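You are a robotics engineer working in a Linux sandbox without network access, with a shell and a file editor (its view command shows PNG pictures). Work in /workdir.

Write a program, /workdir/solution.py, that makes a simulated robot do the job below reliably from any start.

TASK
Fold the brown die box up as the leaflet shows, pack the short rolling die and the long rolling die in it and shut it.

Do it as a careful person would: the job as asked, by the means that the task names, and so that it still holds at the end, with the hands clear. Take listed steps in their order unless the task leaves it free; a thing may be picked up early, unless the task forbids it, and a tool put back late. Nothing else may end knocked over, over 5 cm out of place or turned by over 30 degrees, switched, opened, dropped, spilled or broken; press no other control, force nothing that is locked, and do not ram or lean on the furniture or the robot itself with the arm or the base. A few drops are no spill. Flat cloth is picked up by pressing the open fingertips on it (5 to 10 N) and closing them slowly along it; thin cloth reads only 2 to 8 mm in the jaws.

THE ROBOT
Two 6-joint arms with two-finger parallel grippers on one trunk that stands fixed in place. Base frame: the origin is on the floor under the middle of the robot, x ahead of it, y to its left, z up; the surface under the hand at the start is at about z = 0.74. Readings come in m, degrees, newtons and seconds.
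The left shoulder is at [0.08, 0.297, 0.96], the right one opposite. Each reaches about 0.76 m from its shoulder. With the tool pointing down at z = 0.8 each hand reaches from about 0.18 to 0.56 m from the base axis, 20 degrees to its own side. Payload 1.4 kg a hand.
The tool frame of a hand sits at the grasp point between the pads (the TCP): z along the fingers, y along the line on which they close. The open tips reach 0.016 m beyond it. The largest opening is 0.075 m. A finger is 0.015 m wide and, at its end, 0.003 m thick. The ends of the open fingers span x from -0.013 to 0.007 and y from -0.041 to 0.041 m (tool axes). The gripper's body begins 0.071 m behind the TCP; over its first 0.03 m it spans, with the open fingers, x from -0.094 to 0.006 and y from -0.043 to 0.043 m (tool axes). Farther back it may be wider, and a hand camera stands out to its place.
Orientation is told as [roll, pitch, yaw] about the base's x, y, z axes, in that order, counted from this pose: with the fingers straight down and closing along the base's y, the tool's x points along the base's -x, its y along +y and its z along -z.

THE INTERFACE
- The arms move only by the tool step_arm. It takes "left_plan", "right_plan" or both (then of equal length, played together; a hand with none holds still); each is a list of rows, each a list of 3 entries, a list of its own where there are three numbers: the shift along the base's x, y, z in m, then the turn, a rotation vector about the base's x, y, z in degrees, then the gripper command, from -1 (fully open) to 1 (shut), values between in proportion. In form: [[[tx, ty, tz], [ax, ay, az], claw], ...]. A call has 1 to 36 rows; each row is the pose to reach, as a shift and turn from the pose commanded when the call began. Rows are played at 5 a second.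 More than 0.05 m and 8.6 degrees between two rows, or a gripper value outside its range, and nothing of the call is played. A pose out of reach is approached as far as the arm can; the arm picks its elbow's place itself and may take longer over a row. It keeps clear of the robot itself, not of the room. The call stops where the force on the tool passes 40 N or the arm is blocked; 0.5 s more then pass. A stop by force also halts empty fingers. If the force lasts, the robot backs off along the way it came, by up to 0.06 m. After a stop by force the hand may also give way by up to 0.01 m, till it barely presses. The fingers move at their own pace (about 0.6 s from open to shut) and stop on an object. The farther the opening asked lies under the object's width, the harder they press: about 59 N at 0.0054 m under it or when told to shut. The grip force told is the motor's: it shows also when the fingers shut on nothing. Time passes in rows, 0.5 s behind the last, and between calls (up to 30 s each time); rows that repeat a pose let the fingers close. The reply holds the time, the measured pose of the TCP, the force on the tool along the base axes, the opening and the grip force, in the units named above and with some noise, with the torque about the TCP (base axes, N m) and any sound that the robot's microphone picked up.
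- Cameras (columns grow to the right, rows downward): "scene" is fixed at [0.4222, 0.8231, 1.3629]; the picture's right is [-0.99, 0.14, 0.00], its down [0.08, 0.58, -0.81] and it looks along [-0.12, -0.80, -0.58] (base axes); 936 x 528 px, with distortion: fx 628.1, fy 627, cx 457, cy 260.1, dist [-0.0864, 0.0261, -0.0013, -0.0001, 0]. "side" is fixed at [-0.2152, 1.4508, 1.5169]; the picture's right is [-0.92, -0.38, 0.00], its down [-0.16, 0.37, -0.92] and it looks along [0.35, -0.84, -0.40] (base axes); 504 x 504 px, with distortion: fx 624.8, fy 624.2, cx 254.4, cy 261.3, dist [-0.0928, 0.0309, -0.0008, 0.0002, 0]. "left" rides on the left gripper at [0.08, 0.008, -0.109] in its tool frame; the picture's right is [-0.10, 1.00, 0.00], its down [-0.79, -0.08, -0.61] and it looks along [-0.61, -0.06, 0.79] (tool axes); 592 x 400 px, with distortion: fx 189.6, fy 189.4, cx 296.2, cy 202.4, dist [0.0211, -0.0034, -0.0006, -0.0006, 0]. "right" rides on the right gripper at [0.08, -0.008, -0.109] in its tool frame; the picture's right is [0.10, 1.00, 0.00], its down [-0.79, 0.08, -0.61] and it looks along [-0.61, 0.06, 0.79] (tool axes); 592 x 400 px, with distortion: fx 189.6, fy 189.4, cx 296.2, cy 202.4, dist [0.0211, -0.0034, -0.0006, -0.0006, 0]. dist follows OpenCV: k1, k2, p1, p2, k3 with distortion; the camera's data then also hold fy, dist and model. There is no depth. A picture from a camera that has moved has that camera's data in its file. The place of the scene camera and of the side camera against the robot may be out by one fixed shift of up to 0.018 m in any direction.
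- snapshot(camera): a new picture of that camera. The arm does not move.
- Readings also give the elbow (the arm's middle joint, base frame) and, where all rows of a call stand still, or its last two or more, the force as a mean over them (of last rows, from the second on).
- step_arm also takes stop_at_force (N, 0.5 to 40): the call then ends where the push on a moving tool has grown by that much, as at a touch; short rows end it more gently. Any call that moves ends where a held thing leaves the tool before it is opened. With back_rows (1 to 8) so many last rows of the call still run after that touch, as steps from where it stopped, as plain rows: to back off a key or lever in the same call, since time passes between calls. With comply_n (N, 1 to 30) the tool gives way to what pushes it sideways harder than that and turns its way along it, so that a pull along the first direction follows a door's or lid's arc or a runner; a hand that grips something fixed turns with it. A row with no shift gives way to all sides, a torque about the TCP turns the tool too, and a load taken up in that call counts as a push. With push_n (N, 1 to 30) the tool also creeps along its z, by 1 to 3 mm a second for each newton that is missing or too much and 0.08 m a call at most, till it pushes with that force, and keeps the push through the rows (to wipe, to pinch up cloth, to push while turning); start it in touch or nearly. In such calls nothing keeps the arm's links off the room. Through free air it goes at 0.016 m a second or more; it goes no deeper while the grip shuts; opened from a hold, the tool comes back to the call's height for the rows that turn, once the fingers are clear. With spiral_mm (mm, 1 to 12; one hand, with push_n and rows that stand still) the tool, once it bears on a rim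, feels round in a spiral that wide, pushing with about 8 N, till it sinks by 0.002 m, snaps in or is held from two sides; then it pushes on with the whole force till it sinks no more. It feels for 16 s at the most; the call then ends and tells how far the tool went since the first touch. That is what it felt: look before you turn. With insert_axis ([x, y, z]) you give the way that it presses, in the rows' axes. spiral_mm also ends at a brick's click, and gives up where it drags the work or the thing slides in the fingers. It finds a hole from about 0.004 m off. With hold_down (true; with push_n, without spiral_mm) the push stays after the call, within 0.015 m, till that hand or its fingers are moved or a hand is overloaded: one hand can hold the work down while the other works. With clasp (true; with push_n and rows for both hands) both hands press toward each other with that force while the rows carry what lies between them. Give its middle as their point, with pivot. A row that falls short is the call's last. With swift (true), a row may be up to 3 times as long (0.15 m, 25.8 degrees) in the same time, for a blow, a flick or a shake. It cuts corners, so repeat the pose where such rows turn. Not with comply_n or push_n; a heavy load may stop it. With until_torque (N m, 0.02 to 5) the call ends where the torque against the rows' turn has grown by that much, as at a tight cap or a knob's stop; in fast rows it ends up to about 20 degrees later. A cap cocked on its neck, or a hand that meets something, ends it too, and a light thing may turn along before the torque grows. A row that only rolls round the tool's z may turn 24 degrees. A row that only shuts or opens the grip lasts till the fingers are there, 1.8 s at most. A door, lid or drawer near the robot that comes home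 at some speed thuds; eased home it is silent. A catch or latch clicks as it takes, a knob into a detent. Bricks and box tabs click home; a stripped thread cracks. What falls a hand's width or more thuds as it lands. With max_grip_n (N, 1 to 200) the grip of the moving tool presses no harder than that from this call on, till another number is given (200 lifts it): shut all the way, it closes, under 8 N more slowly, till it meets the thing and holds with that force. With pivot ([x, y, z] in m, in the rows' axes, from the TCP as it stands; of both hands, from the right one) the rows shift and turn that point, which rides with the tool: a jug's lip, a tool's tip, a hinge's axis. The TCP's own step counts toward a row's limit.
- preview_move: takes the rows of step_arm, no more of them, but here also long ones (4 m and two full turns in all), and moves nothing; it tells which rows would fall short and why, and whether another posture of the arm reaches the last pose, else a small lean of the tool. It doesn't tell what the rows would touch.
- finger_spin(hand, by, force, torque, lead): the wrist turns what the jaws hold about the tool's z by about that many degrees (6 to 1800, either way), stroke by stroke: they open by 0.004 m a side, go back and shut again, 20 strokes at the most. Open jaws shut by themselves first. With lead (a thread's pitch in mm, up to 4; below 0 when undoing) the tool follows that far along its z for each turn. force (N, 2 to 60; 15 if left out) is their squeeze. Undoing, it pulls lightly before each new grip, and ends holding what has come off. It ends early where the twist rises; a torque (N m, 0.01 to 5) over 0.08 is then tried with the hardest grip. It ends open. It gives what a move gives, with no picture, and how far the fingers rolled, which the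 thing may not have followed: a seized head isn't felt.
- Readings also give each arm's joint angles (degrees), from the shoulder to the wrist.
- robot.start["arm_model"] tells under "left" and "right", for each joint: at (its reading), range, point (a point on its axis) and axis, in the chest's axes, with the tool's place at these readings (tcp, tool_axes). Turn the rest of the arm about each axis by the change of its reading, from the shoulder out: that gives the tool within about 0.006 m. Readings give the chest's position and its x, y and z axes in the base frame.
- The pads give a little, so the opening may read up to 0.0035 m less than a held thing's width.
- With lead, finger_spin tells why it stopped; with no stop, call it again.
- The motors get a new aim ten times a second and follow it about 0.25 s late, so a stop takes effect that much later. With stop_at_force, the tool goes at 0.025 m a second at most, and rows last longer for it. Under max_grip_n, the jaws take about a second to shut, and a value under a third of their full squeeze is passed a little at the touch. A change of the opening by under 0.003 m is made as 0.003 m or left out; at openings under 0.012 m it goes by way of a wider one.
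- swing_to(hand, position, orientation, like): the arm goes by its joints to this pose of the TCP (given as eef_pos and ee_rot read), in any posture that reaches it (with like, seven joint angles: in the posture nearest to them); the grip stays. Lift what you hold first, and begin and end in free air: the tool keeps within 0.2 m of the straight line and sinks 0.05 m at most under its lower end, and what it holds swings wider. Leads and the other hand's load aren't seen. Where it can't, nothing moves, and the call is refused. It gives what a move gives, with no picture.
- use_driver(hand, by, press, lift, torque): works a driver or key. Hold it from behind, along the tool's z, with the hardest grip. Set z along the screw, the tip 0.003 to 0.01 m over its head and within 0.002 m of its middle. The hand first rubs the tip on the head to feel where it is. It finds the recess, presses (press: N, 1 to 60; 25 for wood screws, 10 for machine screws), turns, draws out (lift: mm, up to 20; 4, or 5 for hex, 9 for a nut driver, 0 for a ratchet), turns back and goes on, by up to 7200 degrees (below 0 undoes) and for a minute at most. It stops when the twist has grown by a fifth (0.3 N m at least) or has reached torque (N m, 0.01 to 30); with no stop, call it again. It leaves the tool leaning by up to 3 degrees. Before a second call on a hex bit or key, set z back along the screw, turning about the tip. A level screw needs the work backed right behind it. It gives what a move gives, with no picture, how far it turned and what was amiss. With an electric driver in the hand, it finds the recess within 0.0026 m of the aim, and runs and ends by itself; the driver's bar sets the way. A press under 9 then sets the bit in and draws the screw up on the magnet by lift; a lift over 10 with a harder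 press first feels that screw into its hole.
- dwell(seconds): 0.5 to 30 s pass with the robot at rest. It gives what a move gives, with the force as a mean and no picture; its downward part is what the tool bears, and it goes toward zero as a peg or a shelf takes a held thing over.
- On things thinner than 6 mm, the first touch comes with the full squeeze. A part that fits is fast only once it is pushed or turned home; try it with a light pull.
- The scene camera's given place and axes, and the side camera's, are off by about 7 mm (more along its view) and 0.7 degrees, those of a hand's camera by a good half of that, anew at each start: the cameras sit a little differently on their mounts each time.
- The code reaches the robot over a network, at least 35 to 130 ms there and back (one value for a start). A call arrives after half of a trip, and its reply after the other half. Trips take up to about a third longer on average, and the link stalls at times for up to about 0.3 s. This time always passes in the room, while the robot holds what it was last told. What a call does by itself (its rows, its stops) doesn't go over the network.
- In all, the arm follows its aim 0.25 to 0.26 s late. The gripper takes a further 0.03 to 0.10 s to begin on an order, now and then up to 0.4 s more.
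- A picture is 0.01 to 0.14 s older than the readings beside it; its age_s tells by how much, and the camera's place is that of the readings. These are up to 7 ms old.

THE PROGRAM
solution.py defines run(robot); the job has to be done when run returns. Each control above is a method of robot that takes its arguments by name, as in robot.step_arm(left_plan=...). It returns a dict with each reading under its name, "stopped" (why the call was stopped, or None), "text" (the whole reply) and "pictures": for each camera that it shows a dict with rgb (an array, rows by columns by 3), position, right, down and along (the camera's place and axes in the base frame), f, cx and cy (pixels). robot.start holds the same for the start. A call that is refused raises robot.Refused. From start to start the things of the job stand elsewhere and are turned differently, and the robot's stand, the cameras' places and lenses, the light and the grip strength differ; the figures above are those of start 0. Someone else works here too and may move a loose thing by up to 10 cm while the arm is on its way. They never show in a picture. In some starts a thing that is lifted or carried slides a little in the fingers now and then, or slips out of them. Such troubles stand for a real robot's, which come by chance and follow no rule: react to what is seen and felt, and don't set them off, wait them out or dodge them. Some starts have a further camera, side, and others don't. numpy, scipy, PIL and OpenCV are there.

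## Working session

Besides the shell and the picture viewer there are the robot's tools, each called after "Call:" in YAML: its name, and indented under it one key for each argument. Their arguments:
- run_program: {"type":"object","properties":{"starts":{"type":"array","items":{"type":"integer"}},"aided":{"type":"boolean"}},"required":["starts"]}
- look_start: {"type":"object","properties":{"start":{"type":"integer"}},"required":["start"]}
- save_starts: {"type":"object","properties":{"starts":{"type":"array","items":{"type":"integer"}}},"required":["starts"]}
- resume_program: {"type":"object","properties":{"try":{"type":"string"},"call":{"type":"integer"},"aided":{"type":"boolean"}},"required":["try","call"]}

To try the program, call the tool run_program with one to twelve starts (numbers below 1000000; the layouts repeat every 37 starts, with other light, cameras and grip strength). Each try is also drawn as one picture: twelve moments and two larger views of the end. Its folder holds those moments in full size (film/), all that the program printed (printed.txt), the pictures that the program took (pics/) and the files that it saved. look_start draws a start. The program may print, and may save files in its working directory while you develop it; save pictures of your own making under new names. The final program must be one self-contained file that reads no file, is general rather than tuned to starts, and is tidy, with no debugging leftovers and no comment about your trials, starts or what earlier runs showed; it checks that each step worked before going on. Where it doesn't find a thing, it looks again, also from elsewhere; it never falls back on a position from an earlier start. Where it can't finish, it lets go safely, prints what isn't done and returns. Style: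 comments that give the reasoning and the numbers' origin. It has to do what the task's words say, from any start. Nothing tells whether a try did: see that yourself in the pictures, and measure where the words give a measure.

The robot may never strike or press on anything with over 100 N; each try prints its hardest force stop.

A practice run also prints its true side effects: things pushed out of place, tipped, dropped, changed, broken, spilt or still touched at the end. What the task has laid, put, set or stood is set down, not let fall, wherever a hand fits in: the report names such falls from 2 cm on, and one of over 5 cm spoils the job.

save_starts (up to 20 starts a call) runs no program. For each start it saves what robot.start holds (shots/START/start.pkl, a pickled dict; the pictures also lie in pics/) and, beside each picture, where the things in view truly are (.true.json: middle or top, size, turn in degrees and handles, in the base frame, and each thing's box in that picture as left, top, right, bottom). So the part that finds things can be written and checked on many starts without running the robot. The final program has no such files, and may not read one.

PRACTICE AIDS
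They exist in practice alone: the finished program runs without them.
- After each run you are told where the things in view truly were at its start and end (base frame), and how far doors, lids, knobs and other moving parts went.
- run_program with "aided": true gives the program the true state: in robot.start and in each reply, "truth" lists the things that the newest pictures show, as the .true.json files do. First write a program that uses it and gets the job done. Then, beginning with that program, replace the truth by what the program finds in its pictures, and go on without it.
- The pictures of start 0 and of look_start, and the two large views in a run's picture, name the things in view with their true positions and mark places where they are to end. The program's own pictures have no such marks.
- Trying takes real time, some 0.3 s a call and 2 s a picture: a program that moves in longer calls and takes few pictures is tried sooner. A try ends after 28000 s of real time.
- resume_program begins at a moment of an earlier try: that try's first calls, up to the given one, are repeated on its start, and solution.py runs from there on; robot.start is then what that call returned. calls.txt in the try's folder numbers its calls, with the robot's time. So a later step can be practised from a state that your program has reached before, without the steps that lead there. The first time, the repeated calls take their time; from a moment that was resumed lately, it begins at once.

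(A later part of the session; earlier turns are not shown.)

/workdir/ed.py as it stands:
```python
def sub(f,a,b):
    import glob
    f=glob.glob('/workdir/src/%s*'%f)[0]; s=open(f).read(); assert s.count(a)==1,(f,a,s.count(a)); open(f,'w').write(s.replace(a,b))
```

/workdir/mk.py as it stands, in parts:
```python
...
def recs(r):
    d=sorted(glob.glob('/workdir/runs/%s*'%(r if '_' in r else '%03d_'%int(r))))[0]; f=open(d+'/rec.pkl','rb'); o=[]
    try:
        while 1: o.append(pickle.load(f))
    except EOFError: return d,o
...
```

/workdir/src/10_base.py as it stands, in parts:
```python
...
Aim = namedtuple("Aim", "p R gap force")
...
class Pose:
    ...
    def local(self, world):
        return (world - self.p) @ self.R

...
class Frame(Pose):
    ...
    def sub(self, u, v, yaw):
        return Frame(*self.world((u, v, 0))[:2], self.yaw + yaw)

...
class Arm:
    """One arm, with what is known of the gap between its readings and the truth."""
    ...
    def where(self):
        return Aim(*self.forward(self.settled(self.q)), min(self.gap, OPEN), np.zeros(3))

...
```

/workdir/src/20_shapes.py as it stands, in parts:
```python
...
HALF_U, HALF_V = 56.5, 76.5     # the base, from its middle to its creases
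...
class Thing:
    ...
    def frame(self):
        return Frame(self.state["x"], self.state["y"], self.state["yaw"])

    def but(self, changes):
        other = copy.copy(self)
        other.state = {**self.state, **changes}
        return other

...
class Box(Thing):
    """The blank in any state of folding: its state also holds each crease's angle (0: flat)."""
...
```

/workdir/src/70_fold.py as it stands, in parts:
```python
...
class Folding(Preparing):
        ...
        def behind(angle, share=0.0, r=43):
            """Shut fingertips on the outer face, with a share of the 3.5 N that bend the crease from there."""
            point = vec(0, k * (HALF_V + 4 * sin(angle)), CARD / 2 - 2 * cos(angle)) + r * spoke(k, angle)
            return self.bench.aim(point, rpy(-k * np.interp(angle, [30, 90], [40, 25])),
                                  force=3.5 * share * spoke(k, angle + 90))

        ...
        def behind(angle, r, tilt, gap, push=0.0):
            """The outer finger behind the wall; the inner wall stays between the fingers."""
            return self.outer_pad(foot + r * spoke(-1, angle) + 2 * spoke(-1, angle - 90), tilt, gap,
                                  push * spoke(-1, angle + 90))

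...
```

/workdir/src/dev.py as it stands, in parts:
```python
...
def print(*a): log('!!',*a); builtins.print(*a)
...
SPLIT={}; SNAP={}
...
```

```bash
cd /workdir && grep -l "      at " runs/05[3-9]*/log.txt runs/06*/log.txt; for r in 058_start57 059_start57 060_start57; do echo == $r; grep -v "^   look" runs/$r/log.txt | cut -c1-150 | awk '/^ +at/{sub(/^ +/,""); printf "   %s", $0; next}{printf "\n%s", $0}' | grep -i "raise_front\|roll_front" | head -30; done; python3 - <<'EOF'
import glob,mk
for d in sorted(glob.glob('runs/05[345]_*')):
    try: _,o=mk.recs(d[5:])
    except Exception: continue
    A=lambda e,k:e['th']['brown die box '+k]['now']; out=[]
    for e in o:
        if e['tag'].startswith('raise_front') and e['name']=='step_arm' and A(e,'front wall')>80:
            out.append('|%s S%.0f E%.0f,%.0f %.1f/%.0f/%.0f z%.0f'%(e['tag'][-2:],A(e,'left side')/2+A(e,'right side')/2,A(e,'left front ear'),A(e,'right front ear'),A(e,'front wall'),A(e,'wall top'),A(e,'inner wall'),e['r']['right_wrist_force'][2]))
    print(d[5:],*out[:3])
EOF
```

```text
== 058_start57
196 raise_front:8 Lf=102 Rf=101 F=92 T=53
197 raise_front:25 r-2,-4,-5 Rf=104
198 raise_front:25 r-1,-4,-4 Ls=81 Lf=105 T=61 I=2
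199 raise_front:25 r0,-5,-3 Ls=83 T=63 I=10
200 raise_front:25 r0,-7,1 Rs=84 Rf=106 T=67 I=15
201 raise_front:25 r0,-10,5 T=62 I=27
202 raise_front:25 r0,-9,13 Ls=85 I=29
203 raise_front:25 r0,-7,18 Rs=86 I=34
204 raise_front:25 r0,-4,23 Rf=104 T=59 I=41
205 raise_front:25 r0,-3,26 g36.2 Ls=87 Lf=103 T=53 I=54
== 059_start57
196 roll_front:25 g71.4 Lf=102 Rf=100 F=91 T=53
197 roll_front:28 r1,-9,16 Ls=85 Rs=85 Lf=107 Rf=106 T=61 I=30
198 roll_front:33 r1,-9,16 
199 roll_front:33 r1,-9,16 I=35
200 roll_front:33 r2,-9,14 Lf=105 Rf=104 T=53 I=49
201 roll_front:33 r1,-9,-3 Ls=88 Rs=88 Lf=94 Rf=93 T=65 I=66
202 roll_front:34 r-7,-7,-16 Lf=90 Rf=90 F=89 T=89 I=64
== 060_start57
196 roll_front:25 Lf=102 Rf=100 F=92 T=52
197 roll_front:28 r0,-8,16 Ls=84 Rs=84 Lf=106 Rf=104 T=59 I=34
215 roll_front:25 Lf=99 Rf=99 F=91 T=55
216 roll_front:28 r-5,-2,-15 Ls=89 Rs=89 Lf=89 Rf=89 F=88 T=88 I=46
217 roll_front:34 r-6,-5,-12 g32.6 T=97 I=56
053_start0
053_start1 |24 S80 E90,89 87.5/26/46 z3 |41 S84 E92,92 90.7/33/96 z12 |43 S87 E90,90 90.6/54/124 z7
053_start2 |24 S81 E96,93 87.6/56/2 z2 |41 S91 E93,92 90.5/99/43 z7 |43 S88 E90,90 90.0/70/110 z1
053_start21 |24 S80 E98,97 88.5/57/1 z3 |41 S91 E92,92 90.5/99/50 z6 |43 S88 E90,90 90.0/70/110 z1
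053_start24 |24 S80 E91,90 89.9/14/54 z3 |41 S82 E92,92 90.6/20/101 z14 |43 S85 E90,90 89.5/33/117 z9
053_start3 |24 S79 E98,91 86.4/55/2 z2 |41 S90 E90,90 89.1/97/49 z4 |43 S88 E90,90 89.4/72/102 z-0
053_start31 |24 S79 E96,95 86.4/57/1 z4 |41 S91 E103,103 90.9/85/21 z16 |43 S88 E90,90 89.8/74/106 z4
053_start4 |24 S80 E106,98 90.9/57/2 z2 |41 S90 E91,91 90.0/98/53 z3 |43 S88 E90,90 90.0/69/111 z-1
053_start5 |24 S80 E89,90 86.3/28/35 z2 |41 S84 E93,93 90.7/37/93 z13 |43 S87 E90,90 90.6/55/123 z7
053_start6
053_start7 |24 S82 E96,94 89.3/51/2 z2 |41 S90 E90,90 88.8/97/57 z0 |41 S90 E90,90 88.7/97/56 z3
053_start8 |24 S79 E89,90 86.2/23/48 z5 |41 S81 E103,106 92.2/17/80 z20 |43 S83 E97,100 91.2/0/107 z17
054_start0 |24 S82 E95,93 87.9/57/1 z4 |41 S91 E92,92 90.5/98/50 z6 |43 S88 E90,90 90.0/70/110 z0
054_start1 |24 S81 E100,96 90.7/51/5 z1 |41 S90 E91,90 90.5/98/51 z6 |43 S88 E90,90 90.0/70/110 z-3
054_start10 |24 S81 E102,99 91.3/53/0 z2 |41 S90 E92,92 90.5/98/51 z4 |43 S88 E90,90 88.8/81/85 z-0
054_start12 |24 S82 E100,100 91.5/55/-1 z2 |41 S90 E90,90 89.0/97/55 z0 |41 S90 E90,90 89.0/97/55 z2
054_start13 |24 S82 E99,98 91.2/54/-0 z4 |41 S90 E90,90 88.7/97/55 z4 |43 S88 E90,90 88.8/78/88 z-0
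054_start15 |24 S81 E102,99 90.7/58/-1 z2 |41 S90 E90,90 88.7/97/56 z2 |43 S88 E90,90 90.1/68/112 z-3
054_start24 |24 S80 E104,99 91.1/58/-1 z4 |41 S90 E92,92 90.5/98/50 z6 |43 S88 E90,90 90.0/70/110 z-1
054_start31 |24 S81 E96,95 89.8/49/0 z1 |41 S90 E91,91 90.3/94/53 z5 |43 S88 E90,90 90.0/69/111 z1
054_start5 |24 S81 E95,92 87.5/51/2 z2 |41 S91 E92,92 90.5/98/49 z6 |43 S88 E90,90 89.9/71/109 z1
054_start6 |24 S80 E99,94 87.6/57/0 z0 |41 S90 E92,92 90.5/98/43 z8 |43 S88 E90,90 90.0/70/111 z0
054_start8 |24 S82 E98,96 90.3/53/0 z2 |41 S91 E92,92 90.5/98/46 z6 |43 S88 E90,90 90.0/68/112 z-0
054_start9 |24 S81 E96,94 89.6/50/2 z2 |41 S90 E92,92 90.5/98/51 z5 |43 S88 E90,90 89.9/70/110 z0
055_start53 |24 S82 E99,96 89.0/60/-1 z3 |41 S91 E92,92 90.5/99/49 z5 |43 S88 E90,90 90.0/70/110 z0
055_start54 |24 S82 E99,98 91.2/53/-0 z2 |41 S90 E90,90 90.4/98/53 z4 |43 S88 E90,90 90.0/69/111 z2
055_start55 |24 S79 E99,94 87.6/56/0 z3 |41 S90 E90,90 89.6/97/53 z3 |43 S88 E90,90 90.0/69/111 z-3
055_start56 |24 S82 E96,93 87.1/60/0 z2 |41 S91 E92,92 90.5/99/43 z7 |43 S88 E90,90 89.8/74/106 z1
055_start57 |24 S81 E102,103 91.8/52/-0 z1 |41 S86 E106,105 91.1/59/38 z20 |43 S90 E90,90 87.1/92/27 z17
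055_start59 |24 S82 E98,96 90.5/52/-0 z3 |41 S90 E90,90 90.5/98/50 z5 |43 S88 E90,90 90.0/71/109 z-0
055_start60 |24 S82 E100,98 91.3/53/-1 z3 |41 S86 E99,98 90.8/56/51 z18 |43 S88 E90,90 90.0/70/110 z0
055_start64 |24 S82 E97,97 90.0/54/-0 z2 |41 S90 E90,90 90.1/96/54 z4 |43 S88 E90,90 90.0/70/110 z0
055_start67 |24 S81 E97,95 88.5/55/1 z3 |41 S90 E91,91 90.1/98/52 z5 |43 S88 E90,90 90.0/69/111 z-2
055_start70
055_start71 |24 S81 E108,100 91.5/59/11 z2 |41 S90 E92,92 90.4/98/45 z6 |43 S89 E90,90 89.8/75/105 z-2
055_start73 |24 S82 E98,97 91.1/51/-0 z2 |41 S90 E90,90 89.7/97/54 z5 |43 S88 E90,90 88.8/78/88 z-0
```

```bash
cd /workdir && cat > jam2.py <<'EOF'
from lib import *
for d in sorted(x for g in sys.argv[1:] for x in glob.glob('runs/'+g+'*')):
    try: _,o=mk.recs(d[5:])
    except Exception: continue
    A=lambda e,k:e['th']['brown die box '+k]['now']
    for i,e in enumerate(o):
        if e['tag'] in('roll_front:27','raise_front:24') and A(e,'front wall')>84:
            J=pickle.loads(e['job']); a=Arm.__new__(Arm); a.__dict__.update(J['arms'][1]); a.aim=Aim(*a.aim)
            B=Box(0,0,0).but(J['box']).frame.sub(0,0,-90); w=a.where(); pad=lambda w:B.local(w.p-w.R[:,1]*w.gap/2)
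            F=A(e,'front wall'); p=pad(w); wall=-HALF_U-(p[2]-1.5)/np.tan(np.radians(F))-1.5
            print(d[5:],'F%.1f E%.0f'%(F,(A(e,'left front ear')+A(e,'right front ear'))/2),'pad',p.round(1),'short %.1f'%(pad(a.aim)[1]-p[1]),'calib %.1f'%(wall-p[1]),'next T%.0f'%A(o[i+1],'wall top'),'JAM'*int(A(o[i+1],'wall top')<75))
EOF
python3 jam2.py 054 055 066
```

```text
054_start0 F87.9 E94 pad [ -5.7 -60.9  45.2] short 0.1 calib 1.3 next T98 
054_start1 F90.7 E98 pad [ -5.6 -60.6  45.1] short -0.2 calib 3.1 next T98 
054_start10 F91.3 E100 pad [ -3.9 -61.4  44.5] short 0.6 calib 4.4 next T98 
054_start12 F91.5 E100 pad [ -2.9 -61.   45. ] short 0.2 calib 4.1 next T97 
054_start13 F91.2 E98 pad [ -5.5 -61.3  44.1] short 0.5 calib 4.2 next T97 
054_start15 F90.7 E101 pad [ -4.5 -61.2  44.6] short 0.4 calib 3.8 next T97 
054_start24 F91.1 E102 pad [ -5.  -60.4  45.5] short -0.4 calib 3.2 next T98 
054_start31 F89.8 E96 pad [ -3.7 -61.2  44.6] short 0.4 calib 3.1 next T94 
054_start31 F91.0 E96 pad [ -4.1 -59.   47.4] short -1.8 calib 1.8 next T61 JAM
054_start5 F87.5 E93 pad [ -3.5 -60.7  45.2] short -0.1 calib 0.8 next T98 
054_start6 F87.6 E96 pad [ -3.7 -59.7  46. ] short -1.1 calib -0.2 next T98 
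054_start8 F90.3 E97 pad [ -4.5 -60.1  45. ] short -0.7 calib 2.3 next T98 
054_start9 F89.6 E95 pad [ -4.2 -58.9  46.3] short -1.9 calib 0.6 next T98 
055_start53 F89.0 E97 pad [ -4.5 -61.6  44.6] short 0.8 calib 2.8 next T99 
055_start54 F91.2 E98 pad [ -4.3 -61.2  45.4] short 0.4 calib 4.1 next T98 
055_start54 F90.7 E96 pad [  -7.2 -115.8   16.3] short 55.0 calib 58.0 next T59 JAM
055_start54 F90.7 E96 pad [  -8.5 -106.6    8.8] short 45.8 calib 48.7 next T58 JAM
055_start54 F91.0 E96 pad [ -4.8 -61.6  46.1] short 0.8 calib 4.3 next T63 JAM
055_start55 F87.6 E96 pad [ -4.8 -61.   42.8] short 0.2 calib 1.3 next T97 
055_start56 F87.1 E95 pad [ -4.4 -62.8  42.9] short 2.0 calib 2.7 next T99 
055_start57 F91.8 E103 pad [ -4.7 -62.6  45.2] short 1.8 calib 6.0 next T59 JAM
055_start59 F90.5 E97 pad [ -4.  -60.7  44.2] short -0.1 calib 3.1 next T98 
055_start60 F91.3 E99 pad [ -6.2 -62.3  43.3] short 1.5 calib 5.3 next T56 JAM
055_start64 F90.0 E97 pad [ -4.6 -62.1  45. ] short 1.3 calib 4.1 next T96 
055_start67 F88.5 E96 pad [ -3.9 -61.6  43.8] short 0.8 calib 2.5 next T98 
055_start71 F91.5 E104 pad [ -6.1 -61.9  44.4] short 1.1 calib 5.0 next T98 
055_start73 F91.1 E97 pad [ -4.5 -61.   44. ] short 0.2 calib 3.8 next T97 
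066_start135 F91.2 E99 pad [ -5.6 -61.1  44.5] short 0.3 calib 4.0 next T88 
066_start136 F91.1 E98 pad [ -3.6 -61.7  44.5] short 0.9 calib 4.5 next T86 
066_start137 F89.4 E98 pad [ -7.  -61.3  44. ] short 0.5 calib 2.9 next T93 
066_start138 F90.1 E99 pad [ -5.  -61.1  45.1] short 0.3 calib 3.1 next T98 
066_start139 F90.8 E99 pad [ -4.8 -61.2  44. ] short 0.4 calib 3.7 next T98 
066_start140 F91.6 E101 pad [ -5.8 -62.9  44.5] short 2.1 calib 6.1 next T53 JAM
066_start140 F91.0 E97 pad [ -6.7 -60.9  44.5] short 0.1 calib 3.7 next T86 
066_start141 F87.8 E94 pad [ -6.3 -62.3  44.7] short 1.5 calib 2.6 next T89 
066_start143 F88.0 E93 pad [ -5.3 -60.8  44. ] short -0.0 calib 1.3 next T96 
066_start144 F91.4 E102 pad [ -4.  -60.5  43.6] short -0.3 calib 3.5 next T89 
066_start145 F91.3 E101 pad [ -8.4 -60.9  45.7] short 0.1 calib 3.9 next T54 JAM
066_start146 F90.8 E100 pad [ -3.6 -61.4  46.1] short 0.6 calib 4.0 next T66 JAM
```

```bash
cd /workdir && python3 - <<'EOF'
from ed import sub
sub('70','np.interp(curl, [60, 100], [2.5, 1.5])','np.interp(curl, [60, 100], [1.5, 0.3])')
sub('70','''        sweep = [behind(a, 44, np.interp(a, [60, 87], [40, 56]), np.interp(a, [20, 50], gaps),
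                        np.interp(a - low, [4, 29], [0, 4])) for a in np.linspace(low, 87, 12)]''',
'''        # The wall is kept just short of upright, or it would push the ears' corners far in under the inner wall.
        sweep = [behind(a, 44, np.interp(a, [60, 84], [40, 56]), np.interp(a, [20, 50], gaps),
                        np.interp(a - low, [4, 29], [0, 4])) for a in np.linspace(low, 84, 12)]''')
EOF
cat > x2.py <<'EOF'
SPLIT['roll_front:30']=9
EOF
python3 mk.py last=9 fails=3 x2.py && python3 dry.py 1003 2>&1 | tail -1 | cut -c1-200; grep -A14 "curled" log.txt | cut -c1-150
```

```text
1003 T464 2 travel:2 c18 BODY | 2 travel:2 c16 BODY | 2 clamp:3 c15 BODY | 8 prise:24 c12 body/finger@6grep: log.txt: No such file or directory
```

```bash
cd /workdir && grep -n "log.txt\|chdir" dry.py | head; find /tmp /workdir -name log.txt -mmin -3 | head -1 | xargs grep -A14 "curled" | cut -c1-150
```

```text
5:D='/tmp/dry%d'%os.getpid(); os.makedirs(D,exist_ok=True); os.chdir(D)
87:    for l in open('log.txt'):
   curled Lb=0 Rb=0 F=0 T=0 I=0 B=0 Lid=0 Rw=0 @=367,-43,0,-
132 roll_front:28 r-5,7,3  clear 22 margin 32 BODY T450 L129
133 roll_front:30 r-3,-9,7 g51.5  clear 22 margin 27 BODY T452 L140
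      at ('r', [-8, -45, 42], 51)
134 roll_front:30 r-12,-15,-27  clear 22 margin 52 BODY T454 L179
      at ('r', [-17, -51, 8], 47)
135 roll_front:36 r-5,-3,-17  clear 22 margin 37 BODY T455 L188
136 lock_front:12 r5,-2,6  clear 22 margin 40 BODY T459 L179
137 lock_front:14 
138 ease:2 r5,-3,4  clear 22 margin 42 BODY T461 L185
139 lock_front:28 r2,3,9  clear 22 margin 27 BODY T464 L185
END [] Ls=0 Rs=0 Lf=0 Rf=0 Lb=0 Rb=0 F=0 T=0 I=0 B=0 Lid=0 Rw=0 @=367,-43,0,-27,0 short=282,232,0,52,0 long=250,-248,0,-69,0find: ‘/tmp/bash_tool_e992811d-b969-4f1d-b656-f22728b359b4’: Permission denied
```

```bash
cd /workdir && echo "SPLIT['roll_front:30']=8" > x2.py && python3 mk.py last=9 fails=3 x2.py
```

```text
(no output)
```

Call:
run_program:
  starts: [174,182,184,140,145,146,57,60,6,9,5,143]
  aided: true

```text
start 174: the program ran to its end; ended at 534 s after 236 calls; force stops 0; side effects: none; picture: runs/068_start174/film.png
truly, at the start (base frame, m): brown die box middle [0.399, 0.059, 0.741], turned 106.0 degrees; short rolling die middle [0.455, 0.31, 0.748], turned -168.0 degrees; brown die box inside top [0.397, 0.058, 0.743], turned 106.0 degrees; long rolling die middle [0.297, -0.251, 0.748], turned 52.0 degrees; brown die box right side middle [0.371, 0.158, 0.741], turned to -0.0 degrees (shut 90.0, open 0.0); brown die box left back ear middle [0.347, -0.062, 0.741], turned to 0.0 degrees (shut 90.0, open 0.0); brown die box left lid wing middle [0.266, -0.073, 0.741], turned to 0.0 degrees (shut 90.0, open 0.0); brown die box right back ear middle [0.292, 0.136, 0.741], turned to 0.0 degrees (shut 90.0, open 0.0); brown die box right front ear middle [0.451, 0.18, 0.741], turned to -0.0 degrees (shut 90.0, open 0.0); brown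 die box left side middle [0.427, -0.04, 0.741], turned to -0.0 degrees (shut 90.0, open 0.0); brown die box back wall middle [0.319, 0.037, 0.741], turned to -0.0 degrees (shut 90.0, open 0.0); brown die box front wall middle [0.479, 0.081, 0.741], turned to -0.0 degrees (shut 90.0, open 0.0); brown die box lid middle [0.244, 0.016, 0.741], turned to -0.0 degrees (shut 90.0, open 0.0); brown die box right lid wing middle [0.217, 0.102, 0.741], turned to 0.0 degrees (shut 90.0, open 0.0); brown die box wall top middle [0.508, 0.089, 0.741], turned to -0.0 degrees (shut 90.0, open 0.0); brown die box lid flap middle [0.173, -0.004, 0.741], turned to -0.0 degrees (shut 90.0, open 0.0)
truly, at the end (base frame, m): brown die box middle [0.393, -0.01, 0.742], turned -1.0 degrees; short rolling die middle [0.343, 0.432, 0.748], turned 180.0 degrees; brown die box inside top [0.393, -0.008, 0.743], turned -1.0 degrees; long rolling die middle [0.339, -0.418, 0.748], turned 0.0 degrees; brown die box lid flap middle [0.398, 0.224, 0.742], turned to -0.0 degrees (shut 90.0, open 0.0); brown die box left lid wing middle [0.305, 0.156, 0.742], turned to 0.2 degrees (shut 90.0, open 0.0); brown die box lid middle [0.396, 0.151, 0.742], turned to -0.0 degrees (shut 90.0, open 0.0); brown die box left back ear middle [0.317, 0.074, 0.768], turned to -1.0 degrees (shut 90.0, open 0.0); brown die box wall top middle [0.392, -0.064, 0.795], turned to 83.5 degrees (shut 90.0, open 0.0); brown die box left front ear middle [0.344, -0.063, 0.769], turned to 89.6 degrees (shut 90.0, open 0.0); brown die box right lid wing middle [0.487, 0.152, 0.742], turned to 0.1 degrees (shut 90.0, open 0.0); brown die box front wall middle [0.391, -0.067, 0.768], turned to 89.5 degrees (shut 90.0,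 open 0.0); brown die box inner wall middle [0.392, -0.06, 0.769], turned to 95.7 degrees (shut 90.0, open 0.0); brown die box back wall middle [0.394, 0.073, 0.742], turned to 0.0 degrees (shut 90.0, open 0.0); brown die box right front ear middle [0.439, -0.065, 0.769], turned to 89.6 degrees (shut 90.0, open 0.0); brown die box right back ear middle [0.472, 0.071, 0.768], turned to -0.9 degrees (shut 90.0, open 0.0)
truly, parts that move: brown die box right side turns from 90 (shut) to 0 (open) degrees: -0 at the start, -0 to 138.8 on the way, 89 at the end; brown die box left back ear turns from 90 (shut) to 0 (open) degrees: 0 at the start, -10.8 to 0.2 on the way, -1 at the end; brown die box left lid wing turns from 90 (shut) to 0 (open) degrees: 0 at the start, 0 to 0.2 on the way, 0.2 at the end; brown die box right back ear turns from 90 (shut) to 0 (open) degrees: 0 at the start, -8.5 to 0.3 on the way, -0.9 at the end; brown die box right front ear turns from 90 (shut) to 0 (open) degrees: -0 at the start, -8.5 to 154.7 on the way, 89.6 at the end; brown die box left side turns from 90 (shut) to 0 (open) degrees: -0 at the start, -0 to 139.9 on the way, 89 at the end; brown die box back wall turns from 90 (shut) to 0 (open) degrees: -0 at the start, -0.4 to 0.3 on the way, 0 at the end; brown die box front wall turns from 90 (shut) to 0 (open) degrees: -0 at the start, -0 to 91.5 on the way, 89.5 at the end

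start 182: the program ran to its end; ended at 519 s after 219 calls; force stops 0; side effects: die box is still touched; picture: runs/068_start182/film.png
truly, at the start (base frame, m): brown die box middle [0.447, 0.03, 0.741], turned -69.0 degrees; short rolling die middle [0.465, 0.269, 0.748], turned -84.0 degrees; brown die box inside top [0.449, 0.03, 0.743], turned -69.0 degrees; long rolling die middle [0.49, -0.237, 0.748], turned 39.0 degrees; brown die box left side middle [0.41, 0.126, 0.741], turned to -0.0 degrees (shut 90.0, open 0.0); brown die box left front ear middle [0.333, 0.096, 0.741], turned to -0.0 degrees (shut 90.0, open 0.0)
truly, at the end (base frame, m): brown die box middle [0.387, -0.008, 0.741], turned 0.0 degrees; short rolling die middle [0.338, 0.438, 0.748], turned 0.0 degrees; brown die box inside top [0.387, -0.006, 0.743], turned 0.0 degrees; long rolling die middle [0.335, -0.411, 0.748], turned 1.0 degrees; brown die box wall top middle [0.387, -0.061, 0.795], turned to 81.9 degrees (shut 90.0, open 0.0); brown die box back wall middle [0.387, 0.075, 0.742], turned to 0.4 degrees (shut 90.0, open 0.0); brown die box inner wall middle [0.387, -0.058, 0.769], turned to 97.3 degrees (shut 90.0, open 0.0); brown die box front wall middle [0.387, -0.065, 0.768], turned to 89.5 degrees (shut 90.0, open 0.0); brown die box left front ear middle [0.339, -0.061, 0.769], turned to 89.6 degrees (shut 90.0, open 0.0); brown die box left back ear middle [0.309, 0.075, 0.768], turned to -0.9 degrees (shut 90.0, open 0.0); brown die box left side middle [0.31, -0.008, 0.768], turned to 88.7 degrees (shut 90.0, open 0.0); brown die box right front ear middle [0.434, -0.061, 0.769], turned to 89.6 degrees (shut 90.0, open 0.0); brown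 die box right back ear middle [0.464, 0.075, 0.768], turned to -1.0 degrees (shut 90.0, open 0.0); brown die box right side middle [0.464, -0.008, 0.768], turned to 88.7 degrees (shut 90.0, open 0.0); brown die box lid middle [0.387, 0.153, 0.742], turned to -0.2 degrees (shut 90.0, open 0.0); brown die box left lid wing middle [0.296, 0.156, 0.742], turned to 0.1 degrees (shut 90.0, open 0.0)
truly, parts that move: brown die box left side turns from 90 (shut) to 0 (open) degrees: -0 at the start, -0 to 138.9 on the way, 88.7 at the end; brown die box left front ear turns from 90 (shut) to 0 (open) degrees: -0 at the start, -8.8 to 152.4 on the way, 89.6 at the end; brown die box left back ear turns from 90 (shut) to 0 (open) degrees: 0 at the start, -8.8 to 0.2 on the way, -0.9 at the end; brown die box right front ear turns from 90 (shut) to 0 (open) degrees: -0 at the start, -7.4 to 151.7 on the way, 89.6 at the end; brown die box left lid wing turns from 90 (shut) to 0 (open) degrees: 0 at the start, 0 to 0.2 on the way, 0.1 at the end; brown die box inner wall turns from 90 (shut) to 0 (open) degrees: -0 at the start, -4.7 to 110.6 on the way, 97.3 at the end; brown die box wall top turns from 90 (shut) to 0 (open) degrees: -0 at the start, -0 to 109.9 on the way, 81.9 at the end; brown die box right side turns from 90 (shut) to 0 (open) degrees: -0 at the start, -0 to 138.2 on the way, 88.7 at the end

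start 184: the program ran to its end; ended at 505 s after 218 calls; force stops 0; side effects: die box is still touched; picture: runs/068_start184/film.png
truly, at the start (base frame, m): brown die box middle [0.436, 0.047, 0.741], turned -80.0 degrees; short rolling die middle [0.457, 0.256, 0.748], turned 60.0 degrees; brown die box inside top [0.437, 0.047, 0.743], turned -80.0 degrees; long rolling die middle [0.464, -0.294, 0.748], turned -10.0 degrees; brown die box left side middle [0.417, 0.148, 0.741], turned to -0.0 degrees (shut 90.0, open 0.0); brown die box left front ear middle [0.336, 0.133, 0.741], turned to -0.0 degrees (shut 90.0, open 0.0)
truly, at the end (base frame, m): brown die box middle [0.392, -0.007, 0.741], turned 0.0 degrees; short rolling die middle [0.341, 0.433, 0.748], turned 0.0 degrees; brown die box inside top [0.392, -0.005, 0.743], turned 0.0 degrees; long rolling die middle [0.343, -0.415, 0.748], turned 1.0 degrees; brown die box wall top middle [0.392, -0.06, 0.795], turned to 81.1 degrees (shut 90.0, open 0.0); brown die box back wall middle [0.392, 0.077, 0.741], turned to 0.3 degrees (shut 90.0, open 0.0); brown die box inner wall middle [0.392, -0.056, 0.769], turned to 98.0 degrees (shut 90.0, open 0.0); brown die box front wall middle [0.392, -0.063, 0.768], turned to 89.5 degrees (shut 90.0, open 0.0); brown die box left front ear middle [0.345, -0.06, 0.769], turned to 89.6 degrees (shut 90.0, open 0.0); brown die box left back ear middle [0.315, 0.076, 0.768], turned to -0.9 degrees (shut 90.0, open 0.0); brown die box left side middle [0.315, -0.007, 0.768], turned to 88.7 degrees (shut 90.0, open 0.0); brown die box right front ear middle [0.44, -0.06, 0.769], turned to 89.6 degrees (shut 90.0, open 0.0); brown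 die box right back ear middle [0.47, 0.076, 0.768], turned to -0.9 degrees (shut 90.0, open 0.0); brown die box right side middle [0.47, -0.007, 0.768], turned to 88.7 degrees (shut 90.0, open 0.0); brown die box lid middle [0.392, 0.155, 0.742], turned to -0.2 degrees (shut 90.0, open 0.0); brown die box left lid wing middle [0.302, 0.157, 0.742], turned to 0.2 degrees (shut 90.0, open 0.0)
truly, parts that move: brown die box left side turns from 90 (shut) to 0 (open) degrees: -0 at the start, -0 to 138.4 on the way, 88.7 at the end; brown die box left front ear turns from 90 (shut) to 0 (open) degrees: -0 at the start, -7.8 to 156.8 on the way, 89.6 at the end; brown die box left back ear turns from 90 (shut) to 0 (open) degrees: 0 at the start, -7.7 to 0.1 on the way, -0.9 at the end; brown die box right front ear turns from 90 (shut) to 0 (open) degrees: -0 at the start, -11.6 to 158.1 on the way, 89.6 at the end; brown die box front wall turns from 90 (shut) to 0 (open) degrees: -0 at the start, -0.1 to 91 on the way, 89.5 at the end; brown die box wall top turns from 90 (shut) to 0 (open) degrees: -0 at the start, -0 to 104.5 on the way, 81.1 at the end; brown die box inner wall turns from 90 (shut) to 0 (open) degrees: -0 at the start, -4.9 to 107.3 on the way, 98 at the end; brown die box right side turns from 90 (shut) to 0 (open) degrees: -0 at the start, -0 to 140.2 on the way, 88.7 at the end

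start 140: the program ran to its end; ended at 583 s after 261 calls; force stops 0; side effects: die box is still touched; picture: runs/068_start140/film.png
truly, at the start (base frame, m): brown die box middle [0.478, 0.135, 0.741], turned -99.0 degrees; short rolling die middle [0.418, 0.341, 0.748], turned -133.0 degrees; brown die box inside top [0.479, 0.135, 0.743], turned -99.0 degrees; long rolling die middle [0.34, -0.191, 0.748], turned -137.0 degrees; brown die box right front ear middle [0.38, 0.047, 0.741], turned to -0.0 degrees (shut 90.0, open 0.0); brown die box right side middle [0.461, 0.033, 0.741], turned to -0.0 degrees (shut 90.0, open 0.0); brown die box right back ear middle [0.543, 0.021, 0.741], turned to 0.0 degrees (shut 90.0, open 0.0); brown die box wall top middle [0.366, 0.153, 0.741], turned to -0.0 degrees (shut 90.0, open 0.0); brown die box inner wall middle [0.337, 0.158, 0.741], turned to -0.0 degrees (shut 90.0, open 0.0); brown die box front wall middle [0.395, 0.149, 0.741], turned to -0.0 degrees (shut 90.0, open 0.0); brown die box back wall middle [0.56, 0.122, 0.741], turned to -0.0 degrees (shut 90.0, open 0.0); brown die box right lid wing middle [0.625, 0.02, 0.741], turned to 0.0 degrees (shut 90.0, open 0.0); brown die box left front ear middle [0.412, 0.25, 0.741], turned to -0.0 degrees (shut 90.0, open 0.0); brown die box left side middle [0.494, 0.237, 0.741], turned to -0.0 degrees (shut 90.0, open 0.0); brown die box lid middle [0.637, 0.11, 0.741], turned to -0.0 degrees (shut 90.0, open 0.0); leaflet middle [0.708, -0.246, 0.873], turned -94.0 degrees
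truly, at the end (base frame, m): brown die box middle [0.395, -0.011, 0.741], turned 0.0 degrees; short rolling die middle [0.342, 0.432, 0.748], turned -180.0 degrees; brown die box inside top [0.395, -0.009, 0.743], turned 0.0 degrees; long rolling die middle [0.344, -0.415, 0.748], turned -179.0 degrees; brown die box wall top middle [0.395, -0.064, 0.795], turned to 79.3 degrees (shut 90.0, open 0.0); brown die box back wall middle [0.395, 0.073, 0.742], turned to 0.4 degrees (shut 90.0, open 0.0); brown die box inner wall middle [0.395, -0.06, 0.77], turned to 99.8 degrees (shut 90.0, open 0.0); brown die box front wall middle [0.395, -0.067, 0.768], turned to 89.6 degrees (shut 90.0, open 0.0); brown die box left back ear middle [0.317, 0.072, 0.768], turned to -0.8 degrees (shut 90.0, open 0.0); brown die box left front ear middle [0.347, -0.064, 0.769], turned to 89.6 degrees (shut 90.0, open 0.0); brown die box left side middle [0.318, -0.011, 0.768], turned to 88.8 degrees (shut 90.0, open 0.0); brown die box right front ear middle [0.442, -0.064, 0.769], turned to 89.6 degrees (shut 90.0, open 0.0); brown die box right back ear middle [0.472, 0.072, 0.768], turned to -1.0 degrees (shut 90.0, open 0.0); brown die box right side middle [0.472, -0.011, 0.768], turned to 88.8 degrees (shut 90.0, open 0.0); brown die box lid middle [0.395, 0.151, 0.742], turned to -0.1 degrees (shut 90.0, open 0.0); brown die box left lid wing middle [0.304, 0.153, 0.742], turned to 0.1 degrees (shut 90.0, open 0.0)
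truly, parts that move: brown die box right front ear turns from 90 (shut) to 0 (open) degrees: -0 at the start, -9.8 to 152.9 on the way, 89.6 at the end; brown die box right side turns from 90 (shut) to 0 (open) degrees: -0 at the start, -0 to 139.4 on the way, 88.8 at the end; brown die box right back ear turns from 90 (shut) to 0 (open) degrees: 0 at the start, -9.7 to 0.2 on the way, -1 at the end; brown die box wall top turns from 90 (shut) to 0 (open) degrees: -0 at the start, -0 to 101.1 on the way, 79.3 at the end; brown die box inner wall turns from 90 (shut) to 0 (open) degrees: -0 at the start, -7 to 107.2 on the way, 99.8 at the end; brown die box front wall turns from 90 (shut) to 0 (open) degrees: -0 at the start, -0.1 to 91 on the way, 89.6 at the end; brown die box back wall turns from 90 (shut) to 0 (open) degrees: -0 at the start, -0.5 to 0.4 on the way, 0.4 at the end; brown die box right lid wing turns from 90 (shut) to 0 (open) degrees: 0 at the start, 0 to 0.1 on the way, 0.1 at the end
Could not move the short die aside: the left hand holds 0.0 mm, not 28.
Could not move the long die aside: the right hand holds 0.0 mm, not 28.

start 145: the program ran to its end; ended at 509 s after 222 calls; force stops 0; side effects: die box is still touched; picture: runs/068_start145/film.png
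truly, at the start (base frame, m): brown die box middle [0.447, 0.03, 0.741], turned -69.0 degrees; short rolling die middle [0.465, 0.269, 0.748], turned -84.0 degrees; brown die box inside top [0.449, 0.03, 0.743], turned -69.0 degrees; long rolling die middle [0.49, -0.237, 0.748], turned 39.0 degrees; brown die box inner wall middle [0.314, -0.022, 0.741], turned to -0.0 degrees (shut 90.0, open 0.0); brown die box wall top middle [0.342, -0.011, 0.741], turned to -0.0 degrees (shut 90.0, open 0.0); brown die box left side middle [0.41, 0.126, 0.741], turned to -0.0 degrees (shut 90.0, open 0.0); brown die box left front ear middle [0.333, 0.096, 0.741], turned to -0.0 degrees (shut 90.0, open 0.0); brown die box front wall middle [0.37, 0.0, 0.741], turned to -0.0 degrees (shut 90.0, open 0.0); brown die box right front ear middle [0.408, -0.096, 0.741], turned to -0.0 degrees (shut 90.0, open 0.0); brown die box left back ear middle [0.487, 0.156, 0.741], turned to 0.0 degrees (shut 90.0, open 0.0); brown die box right side middle [0.485, -0.066, 0.741], turned to -0.0 degrees (shut 90.0, open 0.0); brown die box back wall middle [0.525, 0.06, 0.741], turned to -0.0 degrees (shut 90.0, open 0.0); brown die box left lid wing middle [0.568, 0.174, 0.741], turned to 0.0 degrees (shut 90.0, open 0.0); brown die box right back ear middle [0.561, -0.037, 0.741], turned to 0.0 degrees (shut 90.0, open 0.0); brown die box lid middle [0.598, 0.088, 0.741], turned to -0.0 degrees (shut 90.0, open 0.0)
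truly, at the end (base frame, m): brown die box middle [0.383, -0.009, 0.741], turned 0.0 degrees; short rolling die middle [0.337, 0.436, 0.748], turned 0.0 degrees; brown die box inside top [0.383, -0.007, 0.743], turned 0.0 degrees; long rolling die middle [0.335, -0.409, 0.748], turned 1.0 degrees; brown die box wall top middle [0.383, -0.063, 0.795], turned to 80.1 degrees (shut 90.0, open 0.0); brown die box back wall middle [0.382, 0.074, 0.742], turned to 0.3 degrees (shut 90.0, open 0.0); brown die box inner wall middle [0.383, -0.059, 0.769], turned to 99.0 degrees (shut 90.0, open 0.0); brown die box front wall middle [0.383, -0.066, 0.768], turned to 89.5 degrees (shut 90.0, open 0.0); brown die box left back ear middle [0.305, 0.073, 0.768], turned to -0.9 degrees (shut 90.0, open 0.0); brown die box left front ear middle [0.335, -0.063, 0.769], turned to 89.6 degrees (shut 90.0, open 0.0); brown die box left side middle [0.306, -0.01, 0.768], turned to 88.8 degrees (shut 90.0, open 0.0); brown die box right front ear middle [0.431, -0.062, 0.769], turned to 89.6 degrees (shut 90.0, open 0.0); brown die box right back ear middle [0.46, 0.074, 0.768], turned to -1.0 degrees (shut 90.0, open 0.0); brown die box right side middle [0.46, -0.009, 0.768], turned to 88.8 degrees (shut 90.0, open 0.0); brown die box lid middle [0.382, 0.152, 0.742], turned to -0.1 degrees (shut 90.0, open 0.0); brown die box left lid wing middle [0.291, 0.154, 0.742], turned to 0.1 degrees (shut 90.0, open 0.0)
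truly, parts that move: brown die box inner wall turns from 90 (shut) to 0 (open) degrees: -0 at the start, -4.7 to 106.4 on the way, 99 at the end; brown die box wall top turns from 90 (shut) to 0 (open) degrees: -0 at the start, -0 to 100.4 on the way, 80.1 at the end; brown die box left side turns from 90 (shut) to 0 (open) degrees: -0 at the start, -0 to 139.1 on the way, 88.8 at the end; brown die box left front ear turns from 90 (shut) to 0 (open) degrees: -0 at the start, -9.2 to 154.2 on the way, 89.6 at the end; brown die box front wall turns from 90 (shut) to 0 (open) degrees: -0 at the start, -0.1 to 91.3 on the way, 89.5 at the end; brown die box right front ear turns from 90 (shut) to 0 (open) degrees: -0 at the start, -12.8 to 152.3 on the way, 89.6 at the end; brown die box left back ear turns from 90 (shut) to 0 (open) degrees: 0 at the start, -9.1 to 0.1 on the way, -0.9 at the end; brown die box right side turns from 90 (shut) to 0 (open) degrees: -0 at the start, -0 to 140.8 on the way, 88.8 at the end

start 146: the program ran to its end; ended at 484 s after 208 calls; force stops 0; side effects: die box is still touched; picture: runs/068_start146/film.png
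truly, at the start (base frame, m): brown die box middle [0.398, -0.016, 0.741], turned 106.0 degrees; short rolling die middle [0.451, 0.183, 0.748], turned 50.0 degrees; brown die box inside top [0.397, -0.016, 0.743], turned 106.0 degrees; long rolling die middle [0.424, -0.394, 0.748], turned 35.0 degrees; brown die box left back ear middle [0.347, -0.137, 0.741], turned to 0.0 degrees (shut 90.0, open 0.0); brown die box left lid wing middle [0.265, -0.147, 0.741], turned to 0.0 degrees (shut 90.0, open 0.0); brown die box left side middle [0.426, -0.115, 0.741], turned to -0.0 degrees (shut 90.0, open 0.0); brown die box back wall middle [0.318, -0.038, 0.741], turned to -0.0 degrees (shut 90.0, open 0.0); brown die box lid middle [0.243, -0.059, 0.741], turned to -0.0 degrees (shut 90.0, open 0.0); brown die box left front ear middle [0.506, -0.093, 0.741], turned to -0.0 degrees (shut 90.0, open 0.0); brown die box lid flap middle [0.173, -0.079, 0.741], turned to -0.0 degrees (shut 90.0, open 0.0); brown die box front wall middle [0.479, 0.007, 0.741], turned to -0.0 degrees (shut 90.0, open 0.0); brown die box right lid wing middle [0.216, 0.027, 0.741], turned to 0.0 degrees (shut 90.0, open 0.0); brown die box right back ear middle [0.291, 0.061, 0.741], turned to 0.0 degrees (shut 90.0, open 0.0); brown die box wall top middle [0.507, 0.015, 0.741], turned to -0.0 degrees (shut 90.0, open 0.0); brown die box right side middle [0.371, 0.084, 0.741], turned to -0.0 degrees (shut 90.0, open 0.0)
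truly, at the end (base frame, m): brown die box middle [0.395, -0.009, 0.741], turned 0.0 degrees; short rolling die middle [0.339, 0.435, 0.748], turned 0.0 degrees; brown die box inside top [0.395, -0.008, 0.743], turned 0.0 degrees; long rolling die middle [0.424, -0.394, 0.748], turned 35.0 degrees; brown die box wall top middle [0.395, -0.063, 0.795], turned to 84.0 degrees (shut 90.0, open 0.0); brown die box back wall middle [0.395, 0.074, 0.742], turned to 0.3 degrees (shut 90.0, open 0.0); brown die box inner wall middle [0.395, -0.059, 0.769], turned to 95.2 degrees (shut 90.0, open 0.0); brown die box front wall middle [0.395, -0.066, 0.768], turned to 89.5 degrees (shut 90.0, open 0.0); brown die box left front ear middle [0.347, -0.063, 0.769], turned to 89.6 degrees (shut 90.0, open 0.0); brown die box left back ear middle [0.318, 0.074, 0.768], turned to -1.1 degrees (shut 90.0, open 0.0); brown die box left side middle [0.318, -0.009, 0.768], turned to 88.9 degrees (shut 90.0, open 0.0); brown die box right front ear middle [0.442, -0.063, 0.769], turned to 89.6 degrees (shut 90.0, open 0.0); brown die box right back ear middle [0.473, 0.073, 0.768], turned to -0.9 degrees (shut 90.0, open 0.0); brown die box right side middle [0.472, -0.01, 0.768], turned to 88.9 degrees (shut 90.0, open 0.0); brown die box lid middle [0.396, 0.152, 0.742], turned to -0.1 degrees (shut 90.0, open 0.0); brown die box left lid wing middle [0.305, 0.155, 0.742], turned to 0.3 degrees (shut 90.0, open 0.0)
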